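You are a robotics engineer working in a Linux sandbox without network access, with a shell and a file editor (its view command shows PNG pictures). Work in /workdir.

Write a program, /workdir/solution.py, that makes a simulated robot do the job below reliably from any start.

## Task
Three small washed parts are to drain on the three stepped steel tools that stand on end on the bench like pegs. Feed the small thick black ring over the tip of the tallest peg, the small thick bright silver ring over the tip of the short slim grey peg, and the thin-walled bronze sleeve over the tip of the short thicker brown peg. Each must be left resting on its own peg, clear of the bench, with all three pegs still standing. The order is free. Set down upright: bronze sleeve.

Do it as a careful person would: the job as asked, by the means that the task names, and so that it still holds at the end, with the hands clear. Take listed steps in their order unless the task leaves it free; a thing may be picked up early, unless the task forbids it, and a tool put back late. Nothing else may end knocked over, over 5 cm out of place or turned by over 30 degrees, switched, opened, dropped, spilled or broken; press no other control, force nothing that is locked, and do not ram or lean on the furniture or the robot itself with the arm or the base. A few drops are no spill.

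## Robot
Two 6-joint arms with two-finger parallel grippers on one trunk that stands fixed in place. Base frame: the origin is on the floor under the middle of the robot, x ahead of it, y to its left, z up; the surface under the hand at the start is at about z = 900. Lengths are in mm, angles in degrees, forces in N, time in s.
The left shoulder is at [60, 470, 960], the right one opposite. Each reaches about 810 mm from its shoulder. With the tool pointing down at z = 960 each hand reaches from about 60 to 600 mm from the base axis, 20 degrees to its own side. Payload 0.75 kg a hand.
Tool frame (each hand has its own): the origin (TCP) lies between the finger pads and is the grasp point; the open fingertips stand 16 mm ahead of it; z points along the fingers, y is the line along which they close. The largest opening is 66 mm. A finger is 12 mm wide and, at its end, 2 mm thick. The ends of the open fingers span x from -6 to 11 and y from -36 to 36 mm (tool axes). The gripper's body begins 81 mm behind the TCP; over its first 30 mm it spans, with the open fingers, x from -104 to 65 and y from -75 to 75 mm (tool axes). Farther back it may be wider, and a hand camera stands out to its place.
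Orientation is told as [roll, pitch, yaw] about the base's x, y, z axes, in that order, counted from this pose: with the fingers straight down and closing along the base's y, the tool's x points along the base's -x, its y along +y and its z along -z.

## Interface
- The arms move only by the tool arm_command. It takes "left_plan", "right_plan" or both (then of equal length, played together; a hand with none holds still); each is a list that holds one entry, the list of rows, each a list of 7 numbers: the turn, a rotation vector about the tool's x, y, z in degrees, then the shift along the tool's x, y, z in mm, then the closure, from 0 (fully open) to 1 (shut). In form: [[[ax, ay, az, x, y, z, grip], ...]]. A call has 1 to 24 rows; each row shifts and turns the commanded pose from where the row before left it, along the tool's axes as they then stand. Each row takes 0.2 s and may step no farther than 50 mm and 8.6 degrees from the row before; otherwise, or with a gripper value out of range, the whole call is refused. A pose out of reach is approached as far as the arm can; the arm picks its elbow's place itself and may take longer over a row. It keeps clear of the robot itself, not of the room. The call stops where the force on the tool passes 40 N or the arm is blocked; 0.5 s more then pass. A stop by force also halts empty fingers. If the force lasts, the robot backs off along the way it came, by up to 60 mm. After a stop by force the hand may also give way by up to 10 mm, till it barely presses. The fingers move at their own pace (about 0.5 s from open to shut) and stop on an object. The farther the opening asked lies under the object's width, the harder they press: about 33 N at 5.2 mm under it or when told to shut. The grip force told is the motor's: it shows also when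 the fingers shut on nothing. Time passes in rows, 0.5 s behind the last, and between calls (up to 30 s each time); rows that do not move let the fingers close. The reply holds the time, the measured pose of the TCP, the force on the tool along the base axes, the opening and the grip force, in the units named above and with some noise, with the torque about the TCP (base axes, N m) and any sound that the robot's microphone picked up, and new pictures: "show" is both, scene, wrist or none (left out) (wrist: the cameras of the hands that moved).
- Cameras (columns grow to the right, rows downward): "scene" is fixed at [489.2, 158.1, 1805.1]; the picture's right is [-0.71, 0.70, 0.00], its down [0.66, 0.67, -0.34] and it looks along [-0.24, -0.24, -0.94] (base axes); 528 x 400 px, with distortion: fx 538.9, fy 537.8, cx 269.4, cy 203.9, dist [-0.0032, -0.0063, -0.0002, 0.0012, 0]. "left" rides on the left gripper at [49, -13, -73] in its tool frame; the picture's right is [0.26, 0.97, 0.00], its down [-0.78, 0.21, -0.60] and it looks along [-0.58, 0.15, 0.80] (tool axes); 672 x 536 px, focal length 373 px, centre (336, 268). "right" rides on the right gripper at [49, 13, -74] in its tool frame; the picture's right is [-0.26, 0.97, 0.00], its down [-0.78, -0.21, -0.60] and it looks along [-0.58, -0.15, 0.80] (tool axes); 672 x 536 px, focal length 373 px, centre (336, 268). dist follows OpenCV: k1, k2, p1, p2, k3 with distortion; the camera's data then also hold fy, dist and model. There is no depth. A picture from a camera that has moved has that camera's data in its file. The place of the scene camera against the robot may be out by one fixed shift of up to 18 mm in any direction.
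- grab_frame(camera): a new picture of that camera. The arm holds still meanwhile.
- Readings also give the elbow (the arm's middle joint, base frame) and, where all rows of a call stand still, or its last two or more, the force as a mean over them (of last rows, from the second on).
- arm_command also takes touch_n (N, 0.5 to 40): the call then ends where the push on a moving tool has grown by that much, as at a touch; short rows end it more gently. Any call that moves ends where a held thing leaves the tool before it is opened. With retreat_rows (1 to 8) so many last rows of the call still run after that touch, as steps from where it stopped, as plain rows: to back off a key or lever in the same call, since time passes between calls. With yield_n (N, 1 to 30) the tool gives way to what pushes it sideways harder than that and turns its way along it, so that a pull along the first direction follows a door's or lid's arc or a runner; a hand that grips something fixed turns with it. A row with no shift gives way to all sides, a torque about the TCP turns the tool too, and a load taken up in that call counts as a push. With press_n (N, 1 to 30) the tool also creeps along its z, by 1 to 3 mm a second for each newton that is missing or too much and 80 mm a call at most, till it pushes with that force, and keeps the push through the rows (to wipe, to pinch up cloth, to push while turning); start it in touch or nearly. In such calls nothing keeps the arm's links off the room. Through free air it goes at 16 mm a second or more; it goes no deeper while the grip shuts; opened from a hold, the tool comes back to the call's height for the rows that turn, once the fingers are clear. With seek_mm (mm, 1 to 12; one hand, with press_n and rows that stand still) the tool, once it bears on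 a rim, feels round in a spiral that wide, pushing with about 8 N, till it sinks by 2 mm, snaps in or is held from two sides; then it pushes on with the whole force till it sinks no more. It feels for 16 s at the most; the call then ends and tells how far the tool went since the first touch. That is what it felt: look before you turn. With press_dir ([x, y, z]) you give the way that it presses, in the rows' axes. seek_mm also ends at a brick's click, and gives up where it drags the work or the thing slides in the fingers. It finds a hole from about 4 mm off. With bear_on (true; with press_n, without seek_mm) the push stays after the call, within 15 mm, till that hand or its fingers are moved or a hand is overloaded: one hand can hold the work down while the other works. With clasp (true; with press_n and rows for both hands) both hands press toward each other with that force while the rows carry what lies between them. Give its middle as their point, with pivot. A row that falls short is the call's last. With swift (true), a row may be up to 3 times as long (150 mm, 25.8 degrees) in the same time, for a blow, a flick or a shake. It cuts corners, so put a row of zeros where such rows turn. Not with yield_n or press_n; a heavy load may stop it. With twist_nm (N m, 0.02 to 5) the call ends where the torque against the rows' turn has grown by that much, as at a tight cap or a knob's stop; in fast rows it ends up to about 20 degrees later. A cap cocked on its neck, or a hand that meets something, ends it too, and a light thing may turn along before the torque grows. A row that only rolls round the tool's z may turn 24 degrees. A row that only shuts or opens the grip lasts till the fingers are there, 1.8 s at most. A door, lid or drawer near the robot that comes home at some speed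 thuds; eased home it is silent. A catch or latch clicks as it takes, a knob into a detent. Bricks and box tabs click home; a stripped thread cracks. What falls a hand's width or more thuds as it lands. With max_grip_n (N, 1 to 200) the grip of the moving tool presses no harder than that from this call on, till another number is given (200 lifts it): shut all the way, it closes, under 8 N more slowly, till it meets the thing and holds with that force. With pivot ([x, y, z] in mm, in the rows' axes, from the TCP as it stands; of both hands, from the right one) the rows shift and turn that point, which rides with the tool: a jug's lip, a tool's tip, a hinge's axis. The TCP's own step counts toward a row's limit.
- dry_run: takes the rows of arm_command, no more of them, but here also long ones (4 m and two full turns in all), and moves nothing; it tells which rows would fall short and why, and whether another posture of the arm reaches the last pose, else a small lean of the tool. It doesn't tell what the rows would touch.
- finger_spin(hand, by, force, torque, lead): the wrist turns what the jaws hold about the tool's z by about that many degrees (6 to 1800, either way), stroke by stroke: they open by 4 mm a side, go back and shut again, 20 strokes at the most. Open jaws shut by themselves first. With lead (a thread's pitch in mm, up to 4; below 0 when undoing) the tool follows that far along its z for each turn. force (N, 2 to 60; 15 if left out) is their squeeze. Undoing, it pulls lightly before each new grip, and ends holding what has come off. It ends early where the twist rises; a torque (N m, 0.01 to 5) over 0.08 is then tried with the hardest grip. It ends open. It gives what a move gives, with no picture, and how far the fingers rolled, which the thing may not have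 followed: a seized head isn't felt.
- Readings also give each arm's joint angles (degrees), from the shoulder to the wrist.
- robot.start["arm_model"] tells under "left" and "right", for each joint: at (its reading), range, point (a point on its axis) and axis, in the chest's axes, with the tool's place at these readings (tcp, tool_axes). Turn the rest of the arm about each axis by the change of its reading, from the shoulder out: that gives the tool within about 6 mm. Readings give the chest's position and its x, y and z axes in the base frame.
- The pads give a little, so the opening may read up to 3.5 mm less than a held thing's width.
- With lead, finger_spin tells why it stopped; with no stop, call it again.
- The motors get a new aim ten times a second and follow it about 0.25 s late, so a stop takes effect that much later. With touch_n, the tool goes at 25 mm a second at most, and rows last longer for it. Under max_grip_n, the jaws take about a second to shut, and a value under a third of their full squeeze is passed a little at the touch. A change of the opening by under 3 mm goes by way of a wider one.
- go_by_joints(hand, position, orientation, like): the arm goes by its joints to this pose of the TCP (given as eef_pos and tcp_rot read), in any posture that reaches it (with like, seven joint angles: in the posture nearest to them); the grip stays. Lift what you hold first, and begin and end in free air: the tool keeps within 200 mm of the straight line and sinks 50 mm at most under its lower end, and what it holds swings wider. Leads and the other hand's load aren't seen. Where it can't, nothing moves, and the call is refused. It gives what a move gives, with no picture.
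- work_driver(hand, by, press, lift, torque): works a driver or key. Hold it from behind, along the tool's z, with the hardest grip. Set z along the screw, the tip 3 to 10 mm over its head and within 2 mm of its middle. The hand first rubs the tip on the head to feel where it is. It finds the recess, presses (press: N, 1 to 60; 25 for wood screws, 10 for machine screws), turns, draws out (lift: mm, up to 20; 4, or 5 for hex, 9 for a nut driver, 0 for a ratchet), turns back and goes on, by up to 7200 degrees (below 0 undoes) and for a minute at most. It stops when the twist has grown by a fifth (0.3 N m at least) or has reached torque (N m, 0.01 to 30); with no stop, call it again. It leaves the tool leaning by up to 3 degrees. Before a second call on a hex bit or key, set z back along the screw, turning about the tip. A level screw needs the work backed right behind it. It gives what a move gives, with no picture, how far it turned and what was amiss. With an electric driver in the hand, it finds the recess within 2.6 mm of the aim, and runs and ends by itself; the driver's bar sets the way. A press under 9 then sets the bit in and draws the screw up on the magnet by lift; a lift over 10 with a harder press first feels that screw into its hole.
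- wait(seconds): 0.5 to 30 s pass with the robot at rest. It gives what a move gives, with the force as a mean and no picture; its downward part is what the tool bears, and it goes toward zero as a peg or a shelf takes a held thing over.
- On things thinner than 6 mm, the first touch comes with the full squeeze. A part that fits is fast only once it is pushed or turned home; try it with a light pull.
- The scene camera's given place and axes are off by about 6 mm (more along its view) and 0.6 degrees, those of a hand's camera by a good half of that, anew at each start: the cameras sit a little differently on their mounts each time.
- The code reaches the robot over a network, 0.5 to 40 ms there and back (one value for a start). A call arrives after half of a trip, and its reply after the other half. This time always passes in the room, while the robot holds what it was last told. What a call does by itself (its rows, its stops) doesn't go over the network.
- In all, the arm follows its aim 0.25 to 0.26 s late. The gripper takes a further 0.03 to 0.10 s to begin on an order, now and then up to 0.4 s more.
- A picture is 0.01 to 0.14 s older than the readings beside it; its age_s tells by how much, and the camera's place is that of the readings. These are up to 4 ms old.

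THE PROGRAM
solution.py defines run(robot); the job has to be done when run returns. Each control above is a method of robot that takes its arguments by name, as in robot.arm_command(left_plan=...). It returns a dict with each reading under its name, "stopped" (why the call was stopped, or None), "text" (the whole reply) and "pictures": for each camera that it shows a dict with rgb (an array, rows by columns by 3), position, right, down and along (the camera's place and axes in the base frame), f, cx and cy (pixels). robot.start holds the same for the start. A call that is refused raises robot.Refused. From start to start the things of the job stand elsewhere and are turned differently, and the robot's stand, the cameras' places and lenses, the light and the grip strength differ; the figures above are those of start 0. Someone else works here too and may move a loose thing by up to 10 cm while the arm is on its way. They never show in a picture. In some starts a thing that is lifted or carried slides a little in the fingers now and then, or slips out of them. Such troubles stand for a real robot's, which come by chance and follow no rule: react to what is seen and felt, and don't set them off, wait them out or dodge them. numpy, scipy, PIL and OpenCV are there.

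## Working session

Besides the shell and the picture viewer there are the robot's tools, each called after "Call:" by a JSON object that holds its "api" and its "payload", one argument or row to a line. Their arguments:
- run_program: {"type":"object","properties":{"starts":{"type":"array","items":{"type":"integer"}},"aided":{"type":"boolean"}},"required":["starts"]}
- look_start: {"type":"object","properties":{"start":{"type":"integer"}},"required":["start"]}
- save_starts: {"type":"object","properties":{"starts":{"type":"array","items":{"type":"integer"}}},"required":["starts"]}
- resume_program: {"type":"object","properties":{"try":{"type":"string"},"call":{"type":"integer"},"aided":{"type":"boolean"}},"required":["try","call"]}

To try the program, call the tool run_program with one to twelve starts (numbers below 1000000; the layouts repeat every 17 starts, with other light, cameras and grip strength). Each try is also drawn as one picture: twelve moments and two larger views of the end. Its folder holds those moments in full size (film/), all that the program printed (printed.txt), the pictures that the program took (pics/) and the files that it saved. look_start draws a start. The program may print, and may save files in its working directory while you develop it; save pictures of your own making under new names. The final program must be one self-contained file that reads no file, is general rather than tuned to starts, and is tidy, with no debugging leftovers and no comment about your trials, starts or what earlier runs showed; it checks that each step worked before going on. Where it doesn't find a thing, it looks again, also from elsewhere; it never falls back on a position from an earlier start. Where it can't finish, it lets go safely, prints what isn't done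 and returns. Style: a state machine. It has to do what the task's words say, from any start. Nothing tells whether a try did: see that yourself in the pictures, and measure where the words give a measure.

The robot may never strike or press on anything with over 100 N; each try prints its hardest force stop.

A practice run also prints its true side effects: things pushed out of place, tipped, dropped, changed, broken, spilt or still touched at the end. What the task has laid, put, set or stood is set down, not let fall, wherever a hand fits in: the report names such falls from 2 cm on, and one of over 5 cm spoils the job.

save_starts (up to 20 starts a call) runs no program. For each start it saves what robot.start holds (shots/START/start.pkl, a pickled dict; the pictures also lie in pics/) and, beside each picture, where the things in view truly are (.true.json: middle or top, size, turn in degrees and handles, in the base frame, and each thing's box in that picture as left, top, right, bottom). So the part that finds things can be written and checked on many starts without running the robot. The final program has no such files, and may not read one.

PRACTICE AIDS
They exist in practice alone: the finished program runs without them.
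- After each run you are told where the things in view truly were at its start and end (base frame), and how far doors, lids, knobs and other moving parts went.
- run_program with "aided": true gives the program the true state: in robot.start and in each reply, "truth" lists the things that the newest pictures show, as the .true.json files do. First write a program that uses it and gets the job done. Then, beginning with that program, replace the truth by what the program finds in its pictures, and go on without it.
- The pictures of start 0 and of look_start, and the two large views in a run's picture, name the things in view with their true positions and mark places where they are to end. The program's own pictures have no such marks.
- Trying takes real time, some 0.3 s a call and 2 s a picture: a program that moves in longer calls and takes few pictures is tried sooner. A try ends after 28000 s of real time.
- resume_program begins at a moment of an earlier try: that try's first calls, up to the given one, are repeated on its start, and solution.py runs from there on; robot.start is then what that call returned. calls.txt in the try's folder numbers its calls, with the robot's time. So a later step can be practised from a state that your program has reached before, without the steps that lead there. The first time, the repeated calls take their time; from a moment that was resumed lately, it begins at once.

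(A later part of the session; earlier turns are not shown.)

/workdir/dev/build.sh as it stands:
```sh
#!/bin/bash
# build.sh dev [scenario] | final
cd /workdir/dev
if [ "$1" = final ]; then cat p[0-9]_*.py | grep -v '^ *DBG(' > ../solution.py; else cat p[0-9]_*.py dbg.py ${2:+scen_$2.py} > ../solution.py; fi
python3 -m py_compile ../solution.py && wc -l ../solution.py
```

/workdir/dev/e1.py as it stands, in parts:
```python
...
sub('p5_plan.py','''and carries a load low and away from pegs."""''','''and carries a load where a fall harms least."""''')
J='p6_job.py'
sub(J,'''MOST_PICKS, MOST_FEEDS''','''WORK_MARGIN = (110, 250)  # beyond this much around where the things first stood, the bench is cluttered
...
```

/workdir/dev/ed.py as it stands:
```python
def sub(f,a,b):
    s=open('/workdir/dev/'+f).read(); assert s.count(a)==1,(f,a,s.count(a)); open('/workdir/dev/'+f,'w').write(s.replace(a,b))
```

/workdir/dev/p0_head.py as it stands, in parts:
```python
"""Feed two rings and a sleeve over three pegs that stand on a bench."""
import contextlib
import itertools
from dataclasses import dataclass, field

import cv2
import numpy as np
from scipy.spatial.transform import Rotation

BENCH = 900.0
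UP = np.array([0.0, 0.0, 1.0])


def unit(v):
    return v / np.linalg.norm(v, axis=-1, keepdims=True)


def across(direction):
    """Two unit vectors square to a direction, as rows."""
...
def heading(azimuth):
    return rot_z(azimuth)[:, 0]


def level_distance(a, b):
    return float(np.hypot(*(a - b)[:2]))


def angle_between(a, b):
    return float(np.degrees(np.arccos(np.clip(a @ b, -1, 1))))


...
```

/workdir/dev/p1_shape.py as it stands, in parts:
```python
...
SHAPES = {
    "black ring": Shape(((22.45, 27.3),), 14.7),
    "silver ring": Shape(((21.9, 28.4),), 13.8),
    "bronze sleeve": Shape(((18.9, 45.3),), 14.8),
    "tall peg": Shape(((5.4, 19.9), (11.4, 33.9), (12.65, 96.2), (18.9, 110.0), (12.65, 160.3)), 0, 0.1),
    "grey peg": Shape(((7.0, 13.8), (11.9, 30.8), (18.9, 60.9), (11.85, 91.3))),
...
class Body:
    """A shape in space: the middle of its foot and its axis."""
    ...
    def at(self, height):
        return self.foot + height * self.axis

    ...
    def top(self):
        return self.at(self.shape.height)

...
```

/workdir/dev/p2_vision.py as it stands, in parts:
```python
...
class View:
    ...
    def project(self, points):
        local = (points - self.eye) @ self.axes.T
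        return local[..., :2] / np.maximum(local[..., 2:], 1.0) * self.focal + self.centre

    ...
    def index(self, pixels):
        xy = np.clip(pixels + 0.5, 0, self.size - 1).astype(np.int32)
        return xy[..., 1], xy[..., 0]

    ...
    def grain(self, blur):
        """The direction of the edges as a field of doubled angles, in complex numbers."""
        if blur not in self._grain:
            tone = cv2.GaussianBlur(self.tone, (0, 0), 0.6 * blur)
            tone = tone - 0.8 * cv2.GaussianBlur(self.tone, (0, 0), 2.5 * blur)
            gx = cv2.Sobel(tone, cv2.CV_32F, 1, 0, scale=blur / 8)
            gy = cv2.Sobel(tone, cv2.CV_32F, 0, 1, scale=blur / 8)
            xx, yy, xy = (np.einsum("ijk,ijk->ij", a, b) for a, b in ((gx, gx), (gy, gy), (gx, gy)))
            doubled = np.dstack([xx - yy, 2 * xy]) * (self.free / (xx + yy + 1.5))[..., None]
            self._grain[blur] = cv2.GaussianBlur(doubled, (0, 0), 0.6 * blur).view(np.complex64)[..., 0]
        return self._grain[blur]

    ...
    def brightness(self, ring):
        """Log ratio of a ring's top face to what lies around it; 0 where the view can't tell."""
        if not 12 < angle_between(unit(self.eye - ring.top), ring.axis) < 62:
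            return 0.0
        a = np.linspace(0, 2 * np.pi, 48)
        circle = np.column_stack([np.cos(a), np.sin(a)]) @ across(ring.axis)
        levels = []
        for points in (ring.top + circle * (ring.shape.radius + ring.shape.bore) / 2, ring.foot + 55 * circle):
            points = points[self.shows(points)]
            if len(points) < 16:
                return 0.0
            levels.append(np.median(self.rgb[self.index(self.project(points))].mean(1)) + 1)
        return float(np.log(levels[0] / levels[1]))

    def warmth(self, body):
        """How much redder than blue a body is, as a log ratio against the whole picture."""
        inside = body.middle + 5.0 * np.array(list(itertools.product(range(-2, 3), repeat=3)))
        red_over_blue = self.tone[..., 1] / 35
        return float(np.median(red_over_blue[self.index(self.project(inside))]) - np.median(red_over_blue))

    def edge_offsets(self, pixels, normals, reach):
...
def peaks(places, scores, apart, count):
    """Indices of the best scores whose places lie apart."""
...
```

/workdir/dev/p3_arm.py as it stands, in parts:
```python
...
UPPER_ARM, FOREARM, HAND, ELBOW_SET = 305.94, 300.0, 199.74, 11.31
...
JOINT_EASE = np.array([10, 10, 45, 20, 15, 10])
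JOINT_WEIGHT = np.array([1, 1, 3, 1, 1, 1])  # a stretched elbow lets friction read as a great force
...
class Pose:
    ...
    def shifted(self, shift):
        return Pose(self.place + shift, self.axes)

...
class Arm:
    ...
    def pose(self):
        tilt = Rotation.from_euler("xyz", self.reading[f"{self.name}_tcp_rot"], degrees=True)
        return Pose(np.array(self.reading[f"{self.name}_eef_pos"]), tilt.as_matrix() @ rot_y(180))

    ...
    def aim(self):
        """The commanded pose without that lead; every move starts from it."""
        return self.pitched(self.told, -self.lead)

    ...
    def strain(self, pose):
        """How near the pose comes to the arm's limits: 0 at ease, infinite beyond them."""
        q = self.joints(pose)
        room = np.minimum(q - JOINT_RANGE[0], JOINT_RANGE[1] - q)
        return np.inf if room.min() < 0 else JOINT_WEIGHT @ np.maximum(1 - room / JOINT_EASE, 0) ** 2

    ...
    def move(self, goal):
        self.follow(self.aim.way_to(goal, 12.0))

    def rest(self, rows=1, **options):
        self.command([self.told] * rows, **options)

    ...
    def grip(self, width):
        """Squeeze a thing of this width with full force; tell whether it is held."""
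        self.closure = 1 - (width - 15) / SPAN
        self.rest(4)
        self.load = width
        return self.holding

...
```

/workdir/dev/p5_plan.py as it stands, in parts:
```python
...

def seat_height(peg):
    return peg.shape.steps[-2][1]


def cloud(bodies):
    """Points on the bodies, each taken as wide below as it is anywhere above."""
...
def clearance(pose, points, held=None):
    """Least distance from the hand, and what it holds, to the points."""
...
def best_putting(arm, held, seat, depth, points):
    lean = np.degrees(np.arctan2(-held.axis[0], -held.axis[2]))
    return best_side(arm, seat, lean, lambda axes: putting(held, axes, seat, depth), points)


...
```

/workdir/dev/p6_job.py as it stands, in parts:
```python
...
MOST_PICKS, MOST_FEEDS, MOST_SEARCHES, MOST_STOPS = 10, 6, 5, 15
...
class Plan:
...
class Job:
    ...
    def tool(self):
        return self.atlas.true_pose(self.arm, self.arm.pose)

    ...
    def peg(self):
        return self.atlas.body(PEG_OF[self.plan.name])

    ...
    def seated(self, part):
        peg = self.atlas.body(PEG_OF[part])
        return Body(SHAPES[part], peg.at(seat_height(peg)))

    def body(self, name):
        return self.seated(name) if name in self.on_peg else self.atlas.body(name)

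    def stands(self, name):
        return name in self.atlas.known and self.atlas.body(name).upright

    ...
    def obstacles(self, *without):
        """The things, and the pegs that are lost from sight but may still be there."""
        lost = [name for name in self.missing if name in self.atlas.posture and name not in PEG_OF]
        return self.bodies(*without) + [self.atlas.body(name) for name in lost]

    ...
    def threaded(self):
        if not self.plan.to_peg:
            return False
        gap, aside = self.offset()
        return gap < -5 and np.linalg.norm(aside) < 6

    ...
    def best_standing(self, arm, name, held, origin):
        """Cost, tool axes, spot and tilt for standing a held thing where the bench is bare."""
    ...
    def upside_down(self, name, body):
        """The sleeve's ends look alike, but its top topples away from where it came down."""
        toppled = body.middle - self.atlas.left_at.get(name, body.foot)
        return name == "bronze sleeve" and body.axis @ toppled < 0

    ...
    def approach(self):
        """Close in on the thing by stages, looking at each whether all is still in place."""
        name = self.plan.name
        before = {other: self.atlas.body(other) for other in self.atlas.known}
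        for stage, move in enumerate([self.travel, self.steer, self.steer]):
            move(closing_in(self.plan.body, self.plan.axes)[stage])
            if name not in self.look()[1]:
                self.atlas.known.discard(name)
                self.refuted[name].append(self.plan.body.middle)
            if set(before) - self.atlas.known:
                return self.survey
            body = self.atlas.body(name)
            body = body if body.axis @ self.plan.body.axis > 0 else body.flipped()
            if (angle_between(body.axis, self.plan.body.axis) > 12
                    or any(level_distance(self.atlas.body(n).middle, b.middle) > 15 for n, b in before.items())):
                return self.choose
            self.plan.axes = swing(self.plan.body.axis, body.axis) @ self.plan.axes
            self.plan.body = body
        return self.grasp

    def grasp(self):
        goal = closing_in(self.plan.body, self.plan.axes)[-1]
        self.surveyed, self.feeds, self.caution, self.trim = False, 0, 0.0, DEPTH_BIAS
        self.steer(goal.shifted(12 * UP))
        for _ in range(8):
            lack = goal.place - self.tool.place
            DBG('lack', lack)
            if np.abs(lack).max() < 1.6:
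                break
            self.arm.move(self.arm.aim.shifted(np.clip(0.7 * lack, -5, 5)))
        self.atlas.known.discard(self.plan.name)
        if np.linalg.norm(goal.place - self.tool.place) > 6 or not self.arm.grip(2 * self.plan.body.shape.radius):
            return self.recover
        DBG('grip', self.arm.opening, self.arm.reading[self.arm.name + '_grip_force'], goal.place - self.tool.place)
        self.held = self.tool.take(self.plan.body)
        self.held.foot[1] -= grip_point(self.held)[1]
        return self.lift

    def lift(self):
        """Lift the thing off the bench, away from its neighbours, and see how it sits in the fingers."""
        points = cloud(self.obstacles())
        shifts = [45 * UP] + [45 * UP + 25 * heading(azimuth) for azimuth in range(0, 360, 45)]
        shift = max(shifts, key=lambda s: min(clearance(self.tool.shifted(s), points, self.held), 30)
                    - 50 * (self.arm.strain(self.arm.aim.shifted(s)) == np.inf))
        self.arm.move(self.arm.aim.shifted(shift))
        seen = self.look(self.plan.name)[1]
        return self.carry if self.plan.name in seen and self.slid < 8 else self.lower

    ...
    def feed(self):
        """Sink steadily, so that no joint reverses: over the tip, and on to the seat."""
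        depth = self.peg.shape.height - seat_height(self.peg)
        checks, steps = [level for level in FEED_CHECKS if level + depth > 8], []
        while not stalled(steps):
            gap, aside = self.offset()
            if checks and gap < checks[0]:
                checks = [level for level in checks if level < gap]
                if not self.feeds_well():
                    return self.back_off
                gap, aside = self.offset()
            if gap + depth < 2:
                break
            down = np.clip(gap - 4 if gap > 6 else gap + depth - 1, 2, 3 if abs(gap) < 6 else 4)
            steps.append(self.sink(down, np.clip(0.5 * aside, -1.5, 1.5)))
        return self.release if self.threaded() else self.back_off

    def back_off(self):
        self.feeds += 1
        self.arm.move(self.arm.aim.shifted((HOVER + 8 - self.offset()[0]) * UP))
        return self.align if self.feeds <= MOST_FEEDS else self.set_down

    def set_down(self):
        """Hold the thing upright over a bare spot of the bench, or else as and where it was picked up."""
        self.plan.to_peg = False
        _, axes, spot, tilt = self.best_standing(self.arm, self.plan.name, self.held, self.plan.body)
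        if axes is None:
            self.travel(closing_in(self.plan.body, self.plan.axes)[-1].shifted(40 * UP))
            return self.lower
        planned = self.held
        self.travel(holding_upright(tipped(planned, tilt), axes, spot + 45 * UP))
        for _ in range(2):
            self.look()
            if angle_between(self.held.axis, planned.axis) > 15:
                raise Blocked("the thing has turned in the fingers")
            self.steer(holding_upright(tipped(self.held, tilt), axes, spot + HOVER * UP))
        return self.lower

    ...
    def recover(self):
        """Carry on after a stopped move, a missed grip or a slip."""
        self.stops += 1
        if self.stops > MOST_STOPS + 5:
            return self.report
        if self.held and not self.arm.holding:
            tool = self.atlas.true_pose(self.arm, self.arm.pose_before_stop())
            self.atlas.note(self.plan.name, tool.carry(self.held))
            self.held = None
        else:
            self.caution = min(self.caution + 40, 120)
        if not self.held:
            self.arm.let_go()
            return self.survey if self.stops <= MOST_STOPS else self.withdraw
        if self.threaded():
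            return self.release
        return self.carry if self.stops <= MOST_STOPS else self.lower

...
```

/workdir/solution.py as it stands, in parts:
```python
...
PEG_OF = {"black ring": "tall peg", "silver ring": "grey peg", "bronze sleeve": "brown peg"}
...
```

Call:
{"api": "run_program", "payload": {
  "starts": [54,55,63,66],
  "aided": true
}}

```text
start 54: the program ran to its end; ended at 427 s after 289 calls; force stops 0; side effects: none; picture: runs/020_start54/film.png
truly, at the start (base frame, mm): dark spacer middle [368.0, 96.0, 913.0], turned -139.0 degrees; stepped mandrel middle [263.0, -12.0, 980.0], turned -84.0 degrees; steel spacer middle [448.0, -152.0, 914.0], turned -48.0 degrees; puller collet middle [428.0, -69.0, 945.0], turned -149.0 degrees; bronze bush middle [346.0, -358.0, 922.0], turned 26.0 degrees; bush driver middle [427.0, -256.0, 946.0], turned 141.0 degrees; red shop rag middle [346.0, 521.0, 901.0], its own corners [[248.0, 610.0, 901.0], [257.0, 428.0, 901.0], [442.0, 440.0, 902.0], [430.0, 622.0, 901.0]], 92% lying open; inspection cover middle [350.0, 310.0, 904.0], turned -90.0 degrees; gauge needle middle [602.0, 417.0, 1063.0], turned to -0.0 degrees (shut 0.0, open 270.0); oil seal middle [530.0, 530.0, 926.0], slid to 0.0 (shut 0.0, open 8.0); pliers handle middle [491.0, -213.0, 906.0], turned to -0.0 degrees (shut 0.0, open 14.0); seal carrier middle [530.0, 530.0, 912.0], turned -90.0 degrees; circlip pliers middle [521.0, -231.0, 905.0], turned -90.0 degrees; gauge lifter middle [630.0, 391.0, 1011.0], slid to -0.0 (shut 0.0, open 20.0); neutral switch middle [589.0, -297.0, 910.0], turned -135.0 degrees; breather middle [592.0, -317.0, 907.0], turned 37.0 degrees
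truly, at the end (base frame, mm): dark spacer middle [263.0, -12.0, 1023.0], turned -95.0 degrees; stepped mandrel middle [263.0, -12.0, 980.0], turned -84.0 degrees; steel spacer middle [428.0, -69.0, 975.0], turned -50.0 degrees; puller collet middle [428.0, -69.0, 945.0], turned -149.0 degrees; bronze bush middle [426.0, -256.0, 994.0], turned 98.0 degrees; bush driver middle [427.0, -256.0, 946.0], turned 141.0 degrees; inspection cover middle [350.0, 310.0, 904.0], turned -90.0 degrees; bolted input shaft middle [634.0, -585.0, 1112.0], turned to 0.0 degrees (shut 0.0, open 360.0)
truly, parts that move: gauge needle turns from 0 (shut) to 270 (open) degrees: -0 at the start, -0 to -0 on the way, -0 at the end; oil seal slides from 0 (shut) to 8 (open) mm: 0 at the start, 0 to 0 on the way, 0 at the end; pliers handle turns from 0 (shut) to 14 (open) degrees: -0 at the start, -0 to -0 on the way, -0 at the end; gauge lifter slides from 0 (shut) to 20 (open) mm: -0 at the start, -0 to -0 on the way, -0 at the end; press ram slides from 0 (shut) to 85 (open) mm: 0 at the start, 0 to 0 on the way, 0 at the end; bolted input shaft turns from 0 (shut) to 360 (open) degrees: 0 at the start, 0 to 0 on the way, 0 at the end; hosed input shaft turns from 0 (shut) to 360 (open) degrees: -0 at the start, -0 to -0 on the way, -0 at the end
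real 362 cpu 50

start 55: the program ran to its end; ended at 493 s after 319 calls; force stops 0; side effects: spacer tipped; picture: runs/020_start55/film.png
truly, at the start (base frame, mm): dark spacer middle [350.0, 114.0, 913.0], turned -45.0 degrees; stepped mandrel middle [451.0, 40.0, 980.0], turned 106.0 degrees; steel spacer middle [332.0, -42.0, 914.0], turned -90.0 degrees; puller collet middle [444.0, -270.0, 945.0], turned 45.0 degrees; bronze bush middle [311.0, -235.0, 922.0], turned 160.0 degrees; bush driver middle [413.0, -371.0, 946.0], turned 74.0 degrees; red shop rag middle [346.0, 521.0, 901.0], its own corners [[248.0, 610.0, 901.0], [257.0, 428.0, 901.0], [442.0, 440.0, 902.0], [430.0, 622.0, 901.0]], 92% lying open; inspection cover middle [350.0, 310.0, 904.0], turned -90.0 degrees; gauge needle middle [602.0, 417.0, 1063.0], turned to -0.0 degrees (shut 0.0, open 270.0); pliers handle middle [491.0, -213.0, 906.0], turned to -0.0 degrees (shut 0.0, open 14.0); oil seal middle [530.0, 530.0, 926.0], slid to 0.0 (shut 0.0, open 8.0); seal carrier middle [530.0, 530.0, 912.0], turned -90.0 degrees; circlip pliers middle [521.0, -231.0, 905.0], turned -90.0 degrees; gauge lifter middle [630.0, 391.0, 1011.0], slid to -0.0 (shut 0.0, open 20.0); wire brush middle [330.0, 820.0, 920.0], turned -90.0 degrees; neutral switch middle [589.0, -297.0, 910.0], turned -135.0 degrees
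truly, at the end (base frame, mm): dark spacer middle [452.0, 41.0, 1023.0], turned -77.0 degrees; stepped mandrel middle [451.0, 40.0, 980.0], turned 106.0 degrees; steel spacer middle [444.0, -270.0, 975.0], turned -160.0 degrees; puller collet middle [444.0, -270.0, 945.0], turned 45.0 degrees; bronze bush middle [412.0, -371.0, 994.0], turned 154.0 degrees; bush driver middle [413.0, -371.0, 946.0], turned 74.0 degrees; red shop rag middle [346.0, 521.0, 901.0], its own corners [[248.0, 610.0, 901.0], [257.0, 428.0, 901.0], [442.0, 440.0, 902.0], [430.0, 622.0, 901.0]], 92% lying open; inspection cover middle [350.0, 310.0, 904.0], turned -90.0 degrees; bolted input shaft middle [634.0, -585.0, 1112.0], turned to 0.0 degrees (shut 0.0, open 360.0)
truly, parts that move: gauge needle turns from 0 (shut) to 270 (open) degrees: -0 at the start, -0 to -0 on the way, -0 at the end; pliers handle turns from 0 (shut) to 14 (open) degrees: -0 at the start, -0 to -0 on the way, -0 at the end; oil seal slides from 0 (shut) to 8 (open) mm: 0 at the start, 0 to 0 on the way, 0 at the end; gauge lifter slides from 0 (shut) to 20 (open) mm: -0 at the start, -0 to -0 on the way, -0 at the end; press ram slides from 0 (shut) to 85 (open) mm: 0 at the start, 0 to 0 on the way, 0 at the end; bolted input shaft turns from 0 (shut) to 360 (open) degrees: 0 at the start, 0 to 0 on the way, 0 at the end; hosed input shaft turns from 0 (shut) to 360 (open) degrees: -0 at the start, -0 to -0 on the way, -0 at the end
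real 411 cpu 56

start 63: the program ran to its end; ended at 518 s after 325 calls; force stops 0; side effects: spacer tipped; picture: runs/020_start63/film.png
truly, at the start (base frame, mm): dark spacer middle [373.0, 158.0, 913.0], turned 5.0 degrees; stepped mandrel middle [345.0, -81.0, 980.0], turned -44.0 degrees; steel spacer middle [295.0, -178.0, 914.0], turned 14.0 degrees; puller collet middle [497.0, -163.0, 945.0], turned 23.0 degrees; bronze bush middle [314.0, -273.0, 922.0], turned -83.0 degrees; bush driver middle [449.0, -298.0, 946.0], turned 25.0 degrees; red shop rag middle [396.0, 471.0, 901.0], its own corners [[297.0, 560.0, 901.0], [307.0, 378.0, 901.0], [492.0, 390.0, 902.0], [480.0, 572.0, 901.0]], 92% lying open; pliers handle middle [541.0, -263.0, 906.0], turned to -0.0 degrees (shut 0.0, open 14.0); inspection cover middle [400.0, 260.0, 904.0], turned -90.0 degrees; oil seal middle [580.0, 480.0, 926.0], slid to 0.0 (shut 0.0, open 8.0); wire brush middle [380.0, 770.0, 920.0], turned -90.0 degrees; circlip pliers middle [571.0, -281.0, 905.0], turned -90.0 degrees; gauge needle middle [652.0, 367.0, 1063.0], turned to -0.0 degrees (shut 0.0, open 270.0); seal carrier middle [580.0, 480.0, 912.0], turned -90.0 degrees; neutral switch middle [639.0, -347.0, 910.0], turned -135.0 degrees; gauge lifter middle [680.0, 341.0, 1011.0], slid to -0.0 (shut 0.0, open 20.0)
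truly, at the end (base frame, mm): dark spacer middle [345.0, -80.0, 1023.0], turned -177.0 degrees; stepped mandrel middle [345.0, -81.0, 980.0], turned -44.0 degrees; steel spacer middle [498.0, -163.0, 975.0], turned -62.0 degrees; puller collet middle [497.0, -163.0, 945.0], turned 23.0 degrees; bronze bush middle [448.0, -299.0, 994.0], turned 1.0 degrees; bush driver middle [449.0, -298.0, 946.0], turned 25.0 degrees; inspection cover middle [400.0, 260.0, 904.0], turned -90.0 degrees
truly, parts that move: pliers handle turns from 0 (shut) to 14 (open) degrees: -0 at the start, -0 to -0 on the way, -0 at the end; oil seal slides from 0 (shut) to 8 (open) mm: 0 at the start, 0 to 0 on the way, 0 at the end; gauge needle turns from 0 (shut) to 270 (open) degrees: -0 at the start, -0 to -0 on the way, -0 at the end; gauge lifter slides from 0 (shut) to 20 (open) mm: -0 at the start, -0 to -0 on the way, -0 at the end; press ram slides from 0 (shut) to 85 (open) mm: 0 at the start, 0 to 0 on the way, 0 at the end
real 425 cpu 62

start 66: the program ran to its end; ended at 414 s after 266 calls; force stops 0; side effects: spacer tipped; picture: runs/020_start66/film.png
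truly, at the start (base frame, mm): dark spacer middle [407.0, 154.0, 913.0], turned 172.0 degrees; stepped mandrel middle [341.0, 66.0, 980.0], turned 8.0 degrees; steel spacer middle [329.0, -129.0, 914.0], turned -71.0 degrees; puller collet middle [503.0, 14.0, 945.0], turned 157.0 degrees; bronze bush middle [357.0, -259.0, 922.0], turned 148.0 degrees; bush driver middle [484.0, -196.0, 946.0], turned -10.0 degrees; red shop rag middle [396.0, 521.0, 901.0], its own corners [[297.0, 610.0, 901.0], [307.0, 428.0, 901.0], [492.0, 440.0, 902.0], [480.0, 622.0, 901.0]], 92% lying open; inspection cover middle [400.0, 310.0, 904.0], turned -90.0 degrees; pliers handle middle [541.0, -212.0, 906.0], turned to -0.0 degrees (shut 0.0, open 14.0); gauge needle middle [652.0, 417.0, 1063.0], turned to -0.0 degrees (shut 0.0, open 270.0); oil seal middle [580.0, 530.0, 926.0], slid to 0.0 (shut 0.0, open 8.0); circlip pliers middle [571.0, -231.0, 905.0], turned -90.0 degrees; seal carrier middle [580.0, 530.0, 912.0], turned -90.0 degrees; wire brush middle [380.0, 820.0, 920.0], turned -90.0 degrees; gauge lifter middle [680.0, 391.0, 1011.0], slid to -0.0 (shut 0.0, open 20.0); neutral switch middle [639.0, -296.0, 910.0], turned -135.0 degrees
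truly, at the end (base frame, mm): dark spacer middle [341.0, 65.0, 1023.0], turned 17.0 degrees; stepped mandrel middle [341.0, 66.0, 980.0], turned 8.0 degrees; steel spacer middle [504.0, 13.0, 975.0], turned -63.0 degrees; puller collet middle [503.0, 14.0, 945.0], turned 157.0 degrees; bronze bush middle [485.0, -196.0, 994.0], turned -95.0 degrees; bush driver middle [484.0, -196.0, 946.0], turned -10.0 degrees; red shop rag middle [396.0, 521.0, 901.0], its own corners [[297.0, 610.0, 901.0], [307.0, 428.0, 901.0], [492.0, 440.0, 902.0], [480.0, 622.0, 901.0]], 92% lying open; inspection cover middle [400.0, 310.0, 904.0], turned -90.0 degrees; oil seal middle [580.0, 530.0, 926.0], slid to 0.0 (shut 0.0, open 8.0)
truly, parts that move: pliers handle turns from 0 (shut) to 14 (open) degrees: -0 at the start, -0 to -0 on the way, -0 at the end; gauge needle turns from 0 (shut) to 270 (open) degrees: -0 at the start, -0 to -0 on the way, -0 at the end; oil seal slides from 0 (shut) to 8 (open) mm: 0 at the start, 0 to 0 on the way, 0 at the end; gauge lifter slides from 0 (shut) to 20 (open) mm: -0 at the start, -0 to -0 on the way, -0 at the end; bolted input shaft turns from 0 (shut) to 360 (open) degrees: 0 at the start, 0 to 0 on the way, 0 at the end; hosed input shaft turns from 0 (shut) to 360 (open) degrees: -0 at the start, -0 to -0 on the way, -0 at the end
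real 332 cpu 40
```

```bash
cd /workdir/dev; ./rep.sh 020 | cut -c1-230 | grep -E "==|MISS|back_off|REPLY"; grep -h "seated silver" ../runs/017_start39/dbg.txt | head -12; python3 - <<'E'
import re,glob,numpy as np
R=[]
for f in glob.glob('/workdir/runs/01[89]_*/dbg.txt')+glob.glob('/workdir/runs/020_*/dbg.txt'):
    done=set()
    for l in open(f):
        w=l.split()
        if w[1]=='PLAN': name=w[2];st=None
        if w[1]=='STATE':
            if w[2]=='release' and st=='feed': done.add(name)
            st=w[2]
        if w[1]=='seated':
            n=[float(x) for x in re.findall(r'-?\d+\.?\d*',l)];R.append((w[2] in done,n[1],n[2],n[3],np.linalg.norm(n[4:7]),n[7],abs(n[6])))
R=np.array(R);np.set_printoptions(precision=2,suppress=True)
for t in (1,0):
    M=R[R[:,0]==t];print(t,len(M));print(np.percentile(np.c_[M[:,1:],M[:,3]-.35*(M[:,4]/(6+4*M[:,5]))**2],[0,2,10,50,90,98,100],axis=0))
E
```

```text
== 020_start54
== 020_start55
== 020_start63
  76 bronze sleeve right 1.5 28 True MISS(bronze 1.0 110 0.25)@83 survey@83 adopt(bronze 0.93 310,-371 )@85 
== 020_start66
11 seated silver ring 0.64 351 0.48 [ 2.   1.1 -7.9] 22.5
74 seated silver ring 0.67 297 0.66 [ 20.   15.6 -23.4] 5.0
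88 seated silver ring 0.65 349 0.63 [0.5 0.  2.8] 3.5
184 seated silver ring 0.65 276 0.45 [-4.  -1.1  9.7] 3.8
188 seated silver ring 0.67 304 0.54 [-3.   4.2 12.2] 3.1
192 seated silver ring 0.64 347 0.68 [  3.7  13.  -10.5] 4.9
212 seated silver ring 0.65 274 0.44 [-0.3  1.5  9.7] 4.2
216 seated silver ring 0.64 347 0.62 [  1.6  13.8 -10.3] 4.9
232 seated silver ring 0.67 282 0.62 [0.3 8.1 4.3] 3.5
234 seated silver ring 0.65 275 0.43 [-1.2 -0.2 10.4] 3.5
258 seated silver ring 0.65 274 0.44 [-0.6  1.2  9.4] 4.1
284 seated silver ring 0.67 370 0.52 [-2.9 -1.5  8.4] 5.3
1 233
[[  0.41 141.     0.46   0.1    0.6    0.     0.32]
 [  0.45 144.     0.63   0.32   0.6    0.     0.55]
 [  0.54 149.     0.72   0.59   0.6    0.1    0.66]
 [  0.68 256.     0.84   1.51   1.7    0.7    0.83]
 [  1.   323.8    0.9    5.34   2.5    2.1    0.89]
 [  1.   375.08   0.91  18.87   5.01   3.31   0.91]
 [  1.   396.     0.94  34.31  13.4    4.6    0.94]]
0 16
[[  0.46 304.     0.24   9.75   2.2    1.    -0.27]
 [  0.48 308.2    0.26  10.27   2.2    1.09  -0.27]
 [  0.59 319.5    0.32  11.98   2.25   1.8   -0.23]
 [  0.79 357.5    0.38  18.99   2.6    7.25  -0.04]
 [  0.97 378.     0.45  25.66  16.3   17.4    0.39]
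 [  0.99 393.8    0.49  29.89  25.28  24.68   0.45]
 [  1.   398.     0.5   30.52  25.7   24.8    0.47]]
```

```bash
cd /workdir/dev; cat > /tmp/e.py <<'E'
import sys;sys.path.insert(0,'/workdir/dev')
from ed import sub
f='p6_job.py'
sub(f,'''"""The sleeve's ends look alike, but its top topples away from where it came down."""''','''"""A part's ends look alike, but its top topples away from where it came down."""''')
sub(f,'''return name == "bronze sleeve" and body.axis @ toppled < 0''','''return name in PEG_OF and body.axis @ toppled < 0''')
sub(f,'''        if self.threaded():
            return self.release
        return self.carry if''','''        if self.threaded() or self.stops > MOST_STOPS + 1:
            return self.release
        return self.carry if''')
E
python3 /tmp/e.py; ./build.sh final; awk 'length>100' ../solution.py | wc -l;  awk 'length>100 {print FILENAME":"FNR": "$0}' p[0-9]_*.py | grep -v DBG; python3 -m pyflakes ../solution.py 2>&1 | head; python3 - <<'E'
import ast,re,collections
s=open('/workdir/solution.py').read();t=ast.parse(s)
names=[n.name for n in ast.walk(t) if isinstance(n,(ast.FunctionDef,ast.ClassDef))]+re.findall(r'\b[A-Z][A-Z_]{2,}\b',s)+re.findall(r'self\.(\w+) =',s)
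print([n for n in set(names) if len(re.findall(r'\b'+n+r'\b',s))<2])
E
```

```text
1537 ../solution.py
34
p1_shape.py:34:     "tall peg": Shape(((5.4, 19.9), (11.4, 33.9), (12.65, 96.2), (18.9, 110.0), (12.65, 160.3)), 0, 0.1),
p2_vision.py:73:             self._grain[blur] = cv2.GaussianBlur(doubled, (0, 0), 0.6 * blur).view(np.complex64)[..., 0]
p2_vision.py:101:         for points in (ring.top + circle * (ring.shape.radius + ring.shape.bore) / 2, ring.foot + 55 * circle):
p2_vision.py:112:         return float(np.median(red_over_blue[self.index(self.project(inside))]) - np.median(red_over_blue))
p2_vision.py:127:         offset = steps[2:-2] + np.clip((after - before) / (4 * here - 2 * (before + after) + 1e-6), -0.5, 0.5)
p2_vision.py:231:     starts = [np.zeros(3)] + [shifts[i] @ frame for i in peaks(shifts * [1, 1, 0.3], scores, 3 * step, 4)]
p2_vision.py:243:     """The best of the fits that start beside this one; a near rim easily locks onto its neighbour."""
p2_vision.py:283:         rays = np.column_stack([(pixels - view.centre) / view.focal, np.ones(len(grid))]) @ view.axes
p3_arm.py:42:         count = 1 + int(max(np.linalg.norm(shift) / step, np.degrees(np.linalg.norm(rotvec)) / degrees))
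p3_arm.py:59:         self.shoulder = np.add(robot.start["arm_model"][name]["point"][1], robot.start["chest position"])
p3_arm.py:106:         lift = np.arctan2(np.hypot(x, y), z) - np.arctan2(np.sin(bend), UPPER_ARM / FOREARM + np.cos(bend))
p3_arm.py:109:         rest = [np.arctan2(m[1, 2], m[0, 2]), np.arccos(min(m[2, 2], 1)), np.arctan2(m[2, 1], -m[2, 0])]
p3_arm.py:121:         return np.inf if room.min() < 0 else JOINT_WEIGHT @ np.maximum(1 - room / JOINT_EASE, 0) ** 2
p3_arm.py:176:                 lead = max(lead, -0.1) if angle > anchor else np.clip(lead, -reach / 140, (30 - reach) / 210)
p4_atlas.py:90:         noise[:3, :3] += 0.004 ** 2 * np.outer(sight, sight) + 0.0015 ** 2 * (sight @ sight) * np.eye(3)
p4_atlas.py:95:         surprise = np.r_[top - np.r_[mean[slots], posture.top[2]], (fit.body.axis - posture.axis)[:2]]
p5_plan.py:21:     """The middle of the widest step; on a part somewhat higher, to keep the fingers off its seat."""
p5_plan.py:143:     """A way to the goal that keeps clear of the bodies and carries a load where a fall harms least."""
p5_plan.py:154:         distances = [level_distance(pose.place, peg) for peg in pegs] + [pose.place[0] - min(xs) + 50]
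p6_job.py:11: WORK_MARGIN = (110, 250)  # beyond this much around where the things first stood, the bench is cluttered
p6_job.py:80:         return [self.body(name) for name in sorted(self.atlas.known | self.on_peg) if name not in without]
p6_job.py:166:         merit -= 0.1 * sum(level_distance(fit.body.middle, place) < 25 for place in self.refuted[name])
p6_job.py:174:         """What in this view may be a missing thing: merit, name, view, and body in the tool frame."""
p6_job.py:283:         return best_putting(arm, held, peg.at(seat_height(peg)), peg.shape.height - seat_height(peg),
p6_job.py:319:                 if standing < np.inf and not (body.upright and level_distance(spot, body.foot) < 30):
p6_job.py:320:                     yield cost + standing + (20 if body.upright else -5), Plan(arm, name, gripped, axes, False)
p6_job.py:338:             name = min(sorted(unseen), key=lambda n: level_distance(self.body(n).middle, self.tool.place))
p6_job.py:371:             if self.picks[name] < MOST_PICKS and (self.stands(PEG_OF.get(name)) or not self.stands(name)):
p6_job.py:395:                     or any(level_distance(self.atlas.body(n).middle, b.middle) > 15 for n, b in before.items())):
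p6_job.py:412:         if np.linalg.norm(goal.place - self.tool.place) > 6 or not self.arm.grip(2 * self.plan.body.shape.radius):
p6_job.py:420:         """Lift the thing off the bench, away from its neighbours, and see how it sits in the fingers."""
p6_job.py:423:         shift = max(shifts, key=lambda s: min(clearance(self.tool.shifted(s), points, self.held), 30)
p6_job.py:481:         """Hold the thing upright over a bare spot of the bench, or else as and where it was picked up."""
p6_job.py:483:         _, axes, spot, tilt = self.best_standing(self.arm, self.plan.name, self.held, self.plan.body)
python3.13: No module named pyflakes
['INTER_LINEAR', 'run', 'BORDER_REPLICATE']
```

```bash
cd /workdir/dev; cat > /tmp/e.py <<'E'
import sys,re;sys.path.insert(0,'/workdir/dev')
from ed import sub
f='p0_head.py'
sub(f,'''"""Feed two rings and a sleeve over three pegs that stand on a bench."""
''','''"""Feed two rings and a sleeve over three pegs that stand on a bench.

The hand cameras find each thing by fitting its outline to the edges in their pictures. Every
sighting refines both a map of the bench and the errors of the arm's readings.

The job is a state machine (class Job):

    begin > search > choose > approach > grasp > lift > carry > align > feed > release > choose

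    survey           a thing is not where it was, or all seems done: look at everything again
    back_off         the part does not pass the peg's tip cleanly: rise and align anew
    set_down, lower  the held thing can't be fed as it is: stand it on the bench
    recover          a move was stopped, a grip missed or the thing slipped out
    withdraw, report nothing is left that can be done: park the arm and tell what is undone

Lengths are in mm and angles in degrees, in the base frame, unless it says otherwise.
"""
''')
f='p1_shape.py'
sub(f,"(12.65, 160.3)), 0, 0.1),","(12.65, 160.3)),\n                      slope=0.1),")
f='p2_vision.py'
sub(f,'''            doubled = np.dstack([xx - yy, 2 * xy]) * (self.free / (xx + yy + 1.5))[..., None]
            self._grain[blur] = cv2.GaussianBlur(doubled, (0, 0), 0.6 * blur).view(np.complex64)[..., 0]
''','''            angles = np.dstack([xx - yy, 2 * xy]) * (self.free / (xx + yy + 1.5))[..., None]
            angles = cv2.GaussianBlur(angles, (0, 0), 0.6 * blur)
            self._grain[blur] = angles.view(np.complex64)[..., 0]
''')
sub(f,'''        levels = []
        for points in (ring.top + circle * (ring.shape.radius + ring.shape.bore) / 2, ring.foot + 55 * circle):
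''','''        face, levels = ring.top + circle * (ring.shape.radius + ring.shape.bore) / 2, []
        for points in (face, ring.foot + 55 * circle):
''')
sub(f,'''        red_over_blue = self.tone[..., 1] / 35
        return float(np.median(red_over_blue[self.index(self.project(inside))]) - np.median(red_over_blue))
''','''        redness = self.tone[..., 1] / 35
        return float(np.median(redness[self.index(self.project(inside))]) - np.median(redness))
''')
sub(f,'''        offset = steps[2:-2] + np.clip((after - before) / (4 * here - 2 * (before + after) + 1e-6), -0.5, 0.5)
''','''        fraction = (after - before) / (4 * here - 2 * (before + after) + 1e-6)
        offset = steps[2:-2] + np.clip(fraction, -0.5, 0.5)
''')
sub(f,'''    starts = [np.zeros(3)] + [shifts[i] @ frame for i in peaks(shifts * [1, 1, 0.3], scores, 3 * step, 4)]
''','''    starts = [np.zeros(3), *shifts[peaks(shifts * [1, 1, 0.3], scores, 3 * step, 4)] @ frame]
''')
sub(f,"The best of the fits that start beside this one; a near rim easily locks onto its neighbour.","The best of the fits that start beside this one, which may have mistaken a rim.")
sub(f,'''        rays = np.column_stack([(pixels - view.centre) / view.focal, np.ones(len(grid))]) @ view.axes
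''','''        rays = np.c_[(pixels - view.centre) / view.focal, np.ones(len(grid))] @ view.axes
''')
f='p3_arm.py'
sub(f,'''        count = 1 + int(max(np.linalg.norm(shift) / step, np.degrees(np.linalg.norm(rotvec)) / degrees))
''','''        count = 1 + int(max(np.linalg.norm([shift / step, np.degrees(rotvec) / degrees], axis=1)))
''')
sub(f,'''        self.shoulder = np.add(robot.start["arm_model"][name]["point"][1], robot.start["chest position"])
        self.told = self.pose   # the commanded pose
        self.adrift = True      # at the start and after a stop, that pose is known only roughly
        self.way = [self.told]  # the poses of the last command
        self.mount = np.zeros(3)  # of the camera, from its given place
        self.closure = 0.0
        self.load = 0.0         # width of what the fingers hold
''','''        self.shoulder = np.add(robot.start["arm_model"][name]["point"][1],
                               robot.start["chest position"])
        self.told = self.pose     # the commanded pose
        self.adrift = True        # at the start and after a stop, that pose is known only roughly
        self.way = [self.told]    # the poses of the last command
        self.mount = np.zeros(3)  # how far the camera sits from its given place, in the tool frame
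        self.closure = 0.0
        self.load = 0.0           # width of what the fingers hold
''')
sub(f,'''        lift = np.arctan2(np.hypot(x, y), z) - np.arctan2(np.sin(bend), UPPER_ARM / FOREARM + np.cos(bend))
''','''        lift = (np.arctan2(np.hypot(x, y), z)
                - np.arctan2(np.sin(bend), UPPER_ARM / FOREARM + np.cos(bend)))
''')
sub(f,'''np.arccos(min(m[2, 2], 1)), np.arctan2(m[2, 1], -m[2, 0])]''','''np.arccos(np.clip(m[2, 2], -1, 1)),
                np.arctan2(m[2, 1], -m[2, 0])]''')
sub(f,'''        return np.inf if room.min() < 0 else JOINT_WEIGHT @ np.maximum(1 - room / JOINT_EASE, 0) ** 2
''','''        if room.min() < 0:
            return np.inf
        return JOINT_WEIGHT @ np.maximum(1 - room / JOINT_EASE, 0) ** 2
''')
sub(f,'''                lead = max(lead, -0.1) if angle > anchor else np.clip(lead, -reach / 140, (30 - reach) / 210)
''','''                rising = np.clip(lead, -reach / 140, (30 - reach) / 210)
                lead = max(lead, -0.1) if angle > anchor else rising
''')
f='p4_atlas.py'
sub(f,'''        noise[:3, :3] += 0.004 ** 2 * np.outer(sight, sight) + 0.0015 ** 2 * (sight @ sight) * np.eye(3)
''','''        noise[:3, :3] += 0.004 ** 2 * np.outer(sight, sight)
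        noise[:3, :3] += 0.0015 ** 2 * (sight @ sight) * np.eye(3)
''')
sub(f,'''        surprise = np.r_[top - np.r_[mean[slots], posture.top[2]], (fit.body.axis - posture.axis)[:2]]
''','''        surprise = np.r_[top - np.r_[mean[slots], posture.top[2]], fit.body.axis - posture.axis][:5]
''')
f='p5_plan.py'
sub(f,"on a part somewhat higher, to keep the fingers off its seat.","on a part higher, to keep the fingers off its seat.")
sub(f,"A way to the goal that keeps clear of the bodies and carries a load where a fall harms least.","A way to the goal, clear of the bodies, that carries a load where a fall harms least.")
sub(f,'''        distances = [level_distance(pose.place, peg) for peg in pegs] + [pose.place[0] - min(xs) + 50]
''','''        distances = [level_distance(pose.place, peg) for peg in pegs]
        distances.append(pose.place[0] - min(xs) + 50)
''')
f='p6_job.py'
sub(f,"# beyond this much around where the things first stood, the bench is cluttered","# how far around the things' first places the bench is searched")
sub(f,'''        return [self.body(name) for name in sorted(self.atlas.known | self.on_peg) if name not in without]
''','''        return [self.body(name) for name in sorted((self.atlas.known | self.on_peg) - set(without))]
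''')
sub(f,'''sum(level_distance(fit.body.middle, place) < 25 for place in self.refuted[name])''','''sum(level_distance(fit.body.middle, at) < 25 for at in self.refuted[name])''')
sub(f,"What in this view may be a missing thing: merit, name, view, and body in the tool frame.","What may be a missing thing: its merit, name, view, and body in the tool frame.")
sub(f,'''        return best_putting(arm, held, peg.at(seat_height(peg)), peg.shape.height - seat_height(peg),
                            cloud(self.obstacles(part, PEG_OF[part])))
''','''        points = cloud(self.obstacles(part, PEG_OF[part]))
        return best_putting(arm, held, seat_of(peg), seat_depth(peg), points)
''')
sub(f,'''        peg = self.atlas.body(PEG_OF[part])
        return Body(SHAPES[part], peg.at(seat_height(peg)))
''','''        return Body(SHAPES[part], seat_of(self.atlas.body(PEG_OF[part])))
''')
sub(f,"depth = self.peg.shape.height - seat_height(self.peg)","depth = seat_depth(self.peg)")
sub('p5_plan.py','''def seat_height(peg):
    return peg.shape.steps[-2][1]
''','''def seat_depth(peg):
    """How far below a peg's tip the step lies on which its part comes to rest."""
    return peg.shape.height - peg.shape.steps[-2][1]


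def seat_of(peg):
    return peg.top - seat_depth(peg) * peg.axis
''')
sub(f,'''                if standing < np.inf and not (body.upright and level_distance(spot, body.foot) < 30):
                    yield cost + standing + (20 if body.upright else -5), Plan(arm, name, gripped, axes, False)
''','''                cost += standing + (20 if body.upright else -5)
                if cost < np.inf and not (body.upright and level_distance(spot, body.foot) < 30):
                    yield cost, Plan(arm, name, gripped, axes, False)
''')
sub(f,'''            name = min(sorted(unseen), key=lambda n: level_distance(self.body(n).middle, self.tool.place))
''','''            here = self.tool.place
            name = min(sorted(unseen), key=lambda n: level_distance(self.body(n).middle, here))
''')
sub(f,'''            if self.picks[name] < MOST_PICKS and (self.stands(PEG_OF.get(name)) or not self.stands(name)):
''','''            due = self.stands(PEG_OF.get(name)) or not self.stands(name)
            if due and self.picks[name] < MOST_PICKS:
''')
sub(f,'''        before = {other: self.atlas.body(other) for other in self.atlas.known}
''','''        before = {other: self.atlas.body(other).middle for other in self.atlas.known}
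''')
sub(f,'''            if (angle_between(body.axis, self.plan.body.axis) > 12
                    or any(level_distance(self.atlas.body(n).middle, b.middle) > 15 for n, b in before.items())):
''','''            moved = max(level_distance(self.atlas.body(n).middle, before[n]) for n in before)
            if moved > 15 or angle_between(body.axis, self.plan.body.axis) > 12:
''')
sub(f,'''    def grasp(self):
''','''    def grasp(self):
        """Bring the fingers down on either side of the thing and close them."""
''')
sub(f,'''        if np.linalg.norm(goal.place - self.tool.place) > 6 or not self.arm.grip(2 * self.plan.body.shape.radius):
''','''        arrived = np.linalg.norm(goal.place - self.tool.place) <= 6
        if not (arrived and self.arm.grip(2 * self.plan.body.shape.radius)):
''')
sub(f,"Lift the thing off the bench, away from its neighbours, and see how it sits in the fingers.","Lift the thing away from its neighbours and see how it sits in the fingers.")
sub(f,'''        shifts = [45 * UP] + [45 * UP + 25 * heading(azimuth) for azimuth in range(0, 360, 45)]
        shift = max(shifts, key=lambda s: min(clearance(self.tool.shifted(s), points, self.held), 30)
                    - 50 * (self.arm.strain(self.arm.aim.shifted(s)) == np.inf))
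        self.arm.move(self.arm.aim.shifted(shift))
''','''
        def room(shift):
            beyond = self.arm.strain(self.arm.aim.shifted(shift)) == np.inf
            return min(clearance(self.tool.shifted(shift), points, self.held), 30) - 50 * beyond

        shifts = [45 * UP] + [45 * UP + 25 * heading(azimuth) for azimuth in range(0, 360, 45)]
        self.arm.move(self.arm.aim.shifted(max(shifts, key=room)))
''')
sub(f,"Hold the thing upright over a bare spot of the bench, or else as and where it was picked up.","Hold the thing upright over a bare spot, or else as and where it was picked up.")
sub(f,'''        self.plan.to_peg = False
        _, axes, spot, tilt = self.best_standing(self.arm, self.plan.name, self.held, self.plan.body)
''','''        self.plan.to_peg, planned = False, self.held
        _, axes, spot, tilt = self.best_standing(self.arm, self.plan.name, planned, self.plan.body)
''')
sub(f,'''        planned = self.held
        self.travel''','''        self.travel''')
sub(f,'''    def back_off(self):
''','''    def back_off(self):
        """Rise clear of the peg's tip."""
''')
import glob
for f in glob.glob('p[0-9]_*.py'):
    s=open(f).read();s=re.sub(r'\n{4,}','\n\n\n',s).strip('\n')+'\n'
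    open(f,'w').write(s if 'p0' in f else '\n\n'+s)
E
python3 /tmp/e.py; ./build.sh final; awk 'length>100' ../solution.py; grep -n -i "DBG\|truth\|seat_height" ../solution.py; grep -n "#" ../solution.py | grep -v -- "-----" | cut -d'#' -f2- | tr '\n' '|'
```

```text
1556 ../solution.py
        self.shoulder = np.add(robot.start["arm_model"][name]["point"][1], robot.start["chest position"])
        lift = np.arctan2(np.hypot(x, y), z) - np.arctan2(np.sin(bend), UPPER_ARM / FOREARM + np.cos(bend))
        rest = [np.arctan2(m[1, 2], m[0, 2]), np.arccos(min(m[2, 2], 1)), np.arctan2(m[2, 1], -m[2, 0])]
        return np.inf if room.min() < 0 else JOINT_WEIGHT @ np.maximum(1 - room / JOINT_EASE, 0) ** 2
                lead = max(lead, -0.1) if angle > anchor else np.clip(lead, -reach / 140, (30 - reach) / 210)
        noise[:3, :3] += 0.004 ** 2 * np.outer(sight, sight) + 0.0015 ** 2 * (sight @ sight) * np.eye(3)
        surprise = np.r_[top - np.r_[mean[slots], posture.top[2]], (fit.body.axis - posture.axis)[:2]]
    """The middle of the widest step; on a part somewhat higher, to keep the fingers off its seat."""
    """A way to the goal that keeps clear of the bodies and carries a load where a fall harms least."""
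        distances = [level_distance(pose.place, peg) for peg in pegs] + [pose.place[0] - min(xs) + 50]
WORK_MARGIN = (110, 250)  # beyond this much around where the things first stood, the bench is cluttered
        return [self.body(name) for name in sorted(self.atlas.known | self.on_peg) if name not in without]
        merit -= 0.1 * sum(level_distance(fit.body.middle, place) < 25 for place in self.refuted[name])
        """What in this view may be a missing thing: merit, name, view, and body in the tool frame."""
        return best_putting(arm, held, peg.at(seat_height(peg)), peg.shape.height - seat_height(peg),
                if standing < np.inf and not (body.upright and level_distance(spot, body.foot) < 30):
                    yield cost + standing + (20 if body.upright else -5), Plan(arm, name, gripped, axes, False)
            name = min(sorted(unseen), key=lambda n: level_distance(self.body(n).middle, self.tool.place))
            if self.picks[name] < MOST_PICKS and (self.stands(PEG_OF.get(name)) or not self.stands(name)):
                    or any(level_distance(self.atlas.body(n).middle, b.middle) > 15 for n, b in before.items())):
        if np.linalg.norm(goal.place - self.tool.place) > 6 or not self.arm.grip(2 * self.plan.body.shape.radius):
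        """Lift the thing off the bench, away from its neighbours, and see how it sits in the fingers."""
        shift = max(shifts, key=lambda s: min(clearance(self.tool.shifted(s), points, self.held), 30)
        """Hold the thing upright over a bare spot of the bench, or else as and where it was picked up."""
        _, axes, spot, tilt = self.best_standing(self.arm, self.plan.name, self.held, self.plan.body)
857:def seat_height(peg):
1079:        return Body(SHAPES[part], peg.at(seat_height(peg)))
1286:        return best_putting(arm, held, peg.at(seat_height(peg)), peg.shape.height - seat_height(peg),
1460:        depth = self.peg.shape.height - seat_height(self.peg)
 (radius, height of the step's top), from the foot up| radius| of its axis when it lies on its side| darker or brighter than the bench| Corners of a finger in the tool frame, with y counted outward from its pad.| The edges by which its tip is known in a picture.| a hand camera tells the things apart up to this distance| how well the outline lies on and runs along edges, up to 1| share of the outline that is in view| covariance of the body's top and axis| Every direction of the outline counts alike, so that parallel lines can't pass for a body.| so that parallel lines can't pass for its flanks| a stretched elbow lets friction read as a great force| the tool's x, y, z as columns| the commanded pose| at the start and after a stop, that pose is known only roughly| the poses of the last command| of the camera, from its given place| width of what the fingers hold| of a fit that has taken one edge for its neighbour| how each thing rested when it was last seen| the things that are still taken to be there| where on the bench a thing came down when it left the hand| The open hand as boxes in the tool frame: least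 and greatest (x, |y|, z).| fingers| rail| cameras| wrist| Where the point to be gripped lies in the tool frame as the hand closes in on it.| grips that can stand up what lies| Azimuth, reach, height and lean of an arm's resting place and of its lookouts.| beyond this much around where the things first stood, the bench is cluttered| heights of the rim over the tip at which to look| against the held part, a peg looks this much nearer than it is| the thing as it rests, its top at the end that is to be up| of the tool at the grip| otherwise the thing is to be stood on the bench| the thing in the fingers, in the tool frame| where each thing first stood| where a closer look did not find it| extra height for travel after a stopped move| how far to aim beyond where the peg's tip is seen| ---- what is known| ---- seeing| ---- moving| the side of the rim that caught has risen| ---- choosing| ---- states|Traceback (most recent call last):
  File "/tmp/e.py", line 57, in <module>
    sub(f,'''        self.shoulder = np.add(robot.start["arm_model"][name]["point"][1], robot.start["chest position"])
    ~~~^^^^^^^^^^^^^^^^^^^^^^^^^^^^^^^^^^^^^^^^^^^^^^^^^^^^^^^^^^^^^^^^^^^^^^^^^^^^^^^^^^^^^^^^^^^^^^^^^^^^^^^^^^^^^^^
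            self.told = self.pose   # the commanded pose
            ^^^^^^^^^^^^^^^^^^^^^^^^^^^^^^^^^^^^^^^^^^^^
    ...<12 lines>...
            self.load = 0.0           # width of what the fingers hold
            ^^^^^^^^^^^^^^^^^^^^^^^^^^^^^^^^^^^^^^^^^^^^^^^^^^^^^^^^^^
    ''')
    ^^^^
  File "/workdir/dev/ed.py", line 2, in sub
    s=open('/workdir/dev/'+f).read(); assert s.count(a)==1,(f,a,s.count(a)); open('/workdir/dev/'+f,'w').write(s.replace(a,b))
                                             ^^^^^^^^^^^^^
AssertionError: ('p3_arm.py', '        self.shoulder = np.add(robot.start["arm_model"][name]["point"][1], robot.start["chest position"])\n        self.told = self.pose   # the commanded pose\n        self.adrift = True      # at the start and after a stop, that pose is known only roughly\n        self.way = [self.told]  # the poses of the last command\n        self.mount = np.zeros(3)  # of the camera, from its given place\n        self.closure = 0.0\n        self.load = 0.0         # width of what the fingers hold\n', 0)
```

```bash
cd /workdir/dev; python3 - <<'E'
s=open('/tmp/e.py').read()
i=s.index("sub(f,'''        self.shoulder = np.add")
s="import sys,re;sys.path.insert(0,'/workdir/dev')\nfrom ed import sub\nf='p3_arm.py'\n"+s[i:]
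s=s.replace('''robot.start["chest position"])
        self.told''','''robot.start["chest position"])
        self.inward = -np.sign(self.shoulder[1])
        self.told''')
exec(s)
E
./build.sh final; awk 'length>100' ../solution.py; grep -n -i "DBG\|truth\|seat_height\|open(" ../solution.py; tail -c 700 ../solution.py; cp ../solution.py final_021.py.txt
```

```text
1577 ../solution.py
lf.release
        return self.carry if self.stops <= MOST_STOPS else self.lower

    def withdraw(self):
        self.park()
        return self.report

    def report(self):
        for part, peg in PEG_OF.items():
            if part not in self.on_peg:
                print(f"Not done: the {part} is not on the {peg}.")
            if not self.stands(peg):
                print(f"Not done: the {peg} is not seen standing.")


def run(robot):
    job = Job(robot)
    state = job.begin
    while state:
        try:
            state = state()
        except (Blocked, robot.Refused) as trouble:
            print(f"Interrupted in '{state.__name__}': {trouble}")
            state = job.recover
```

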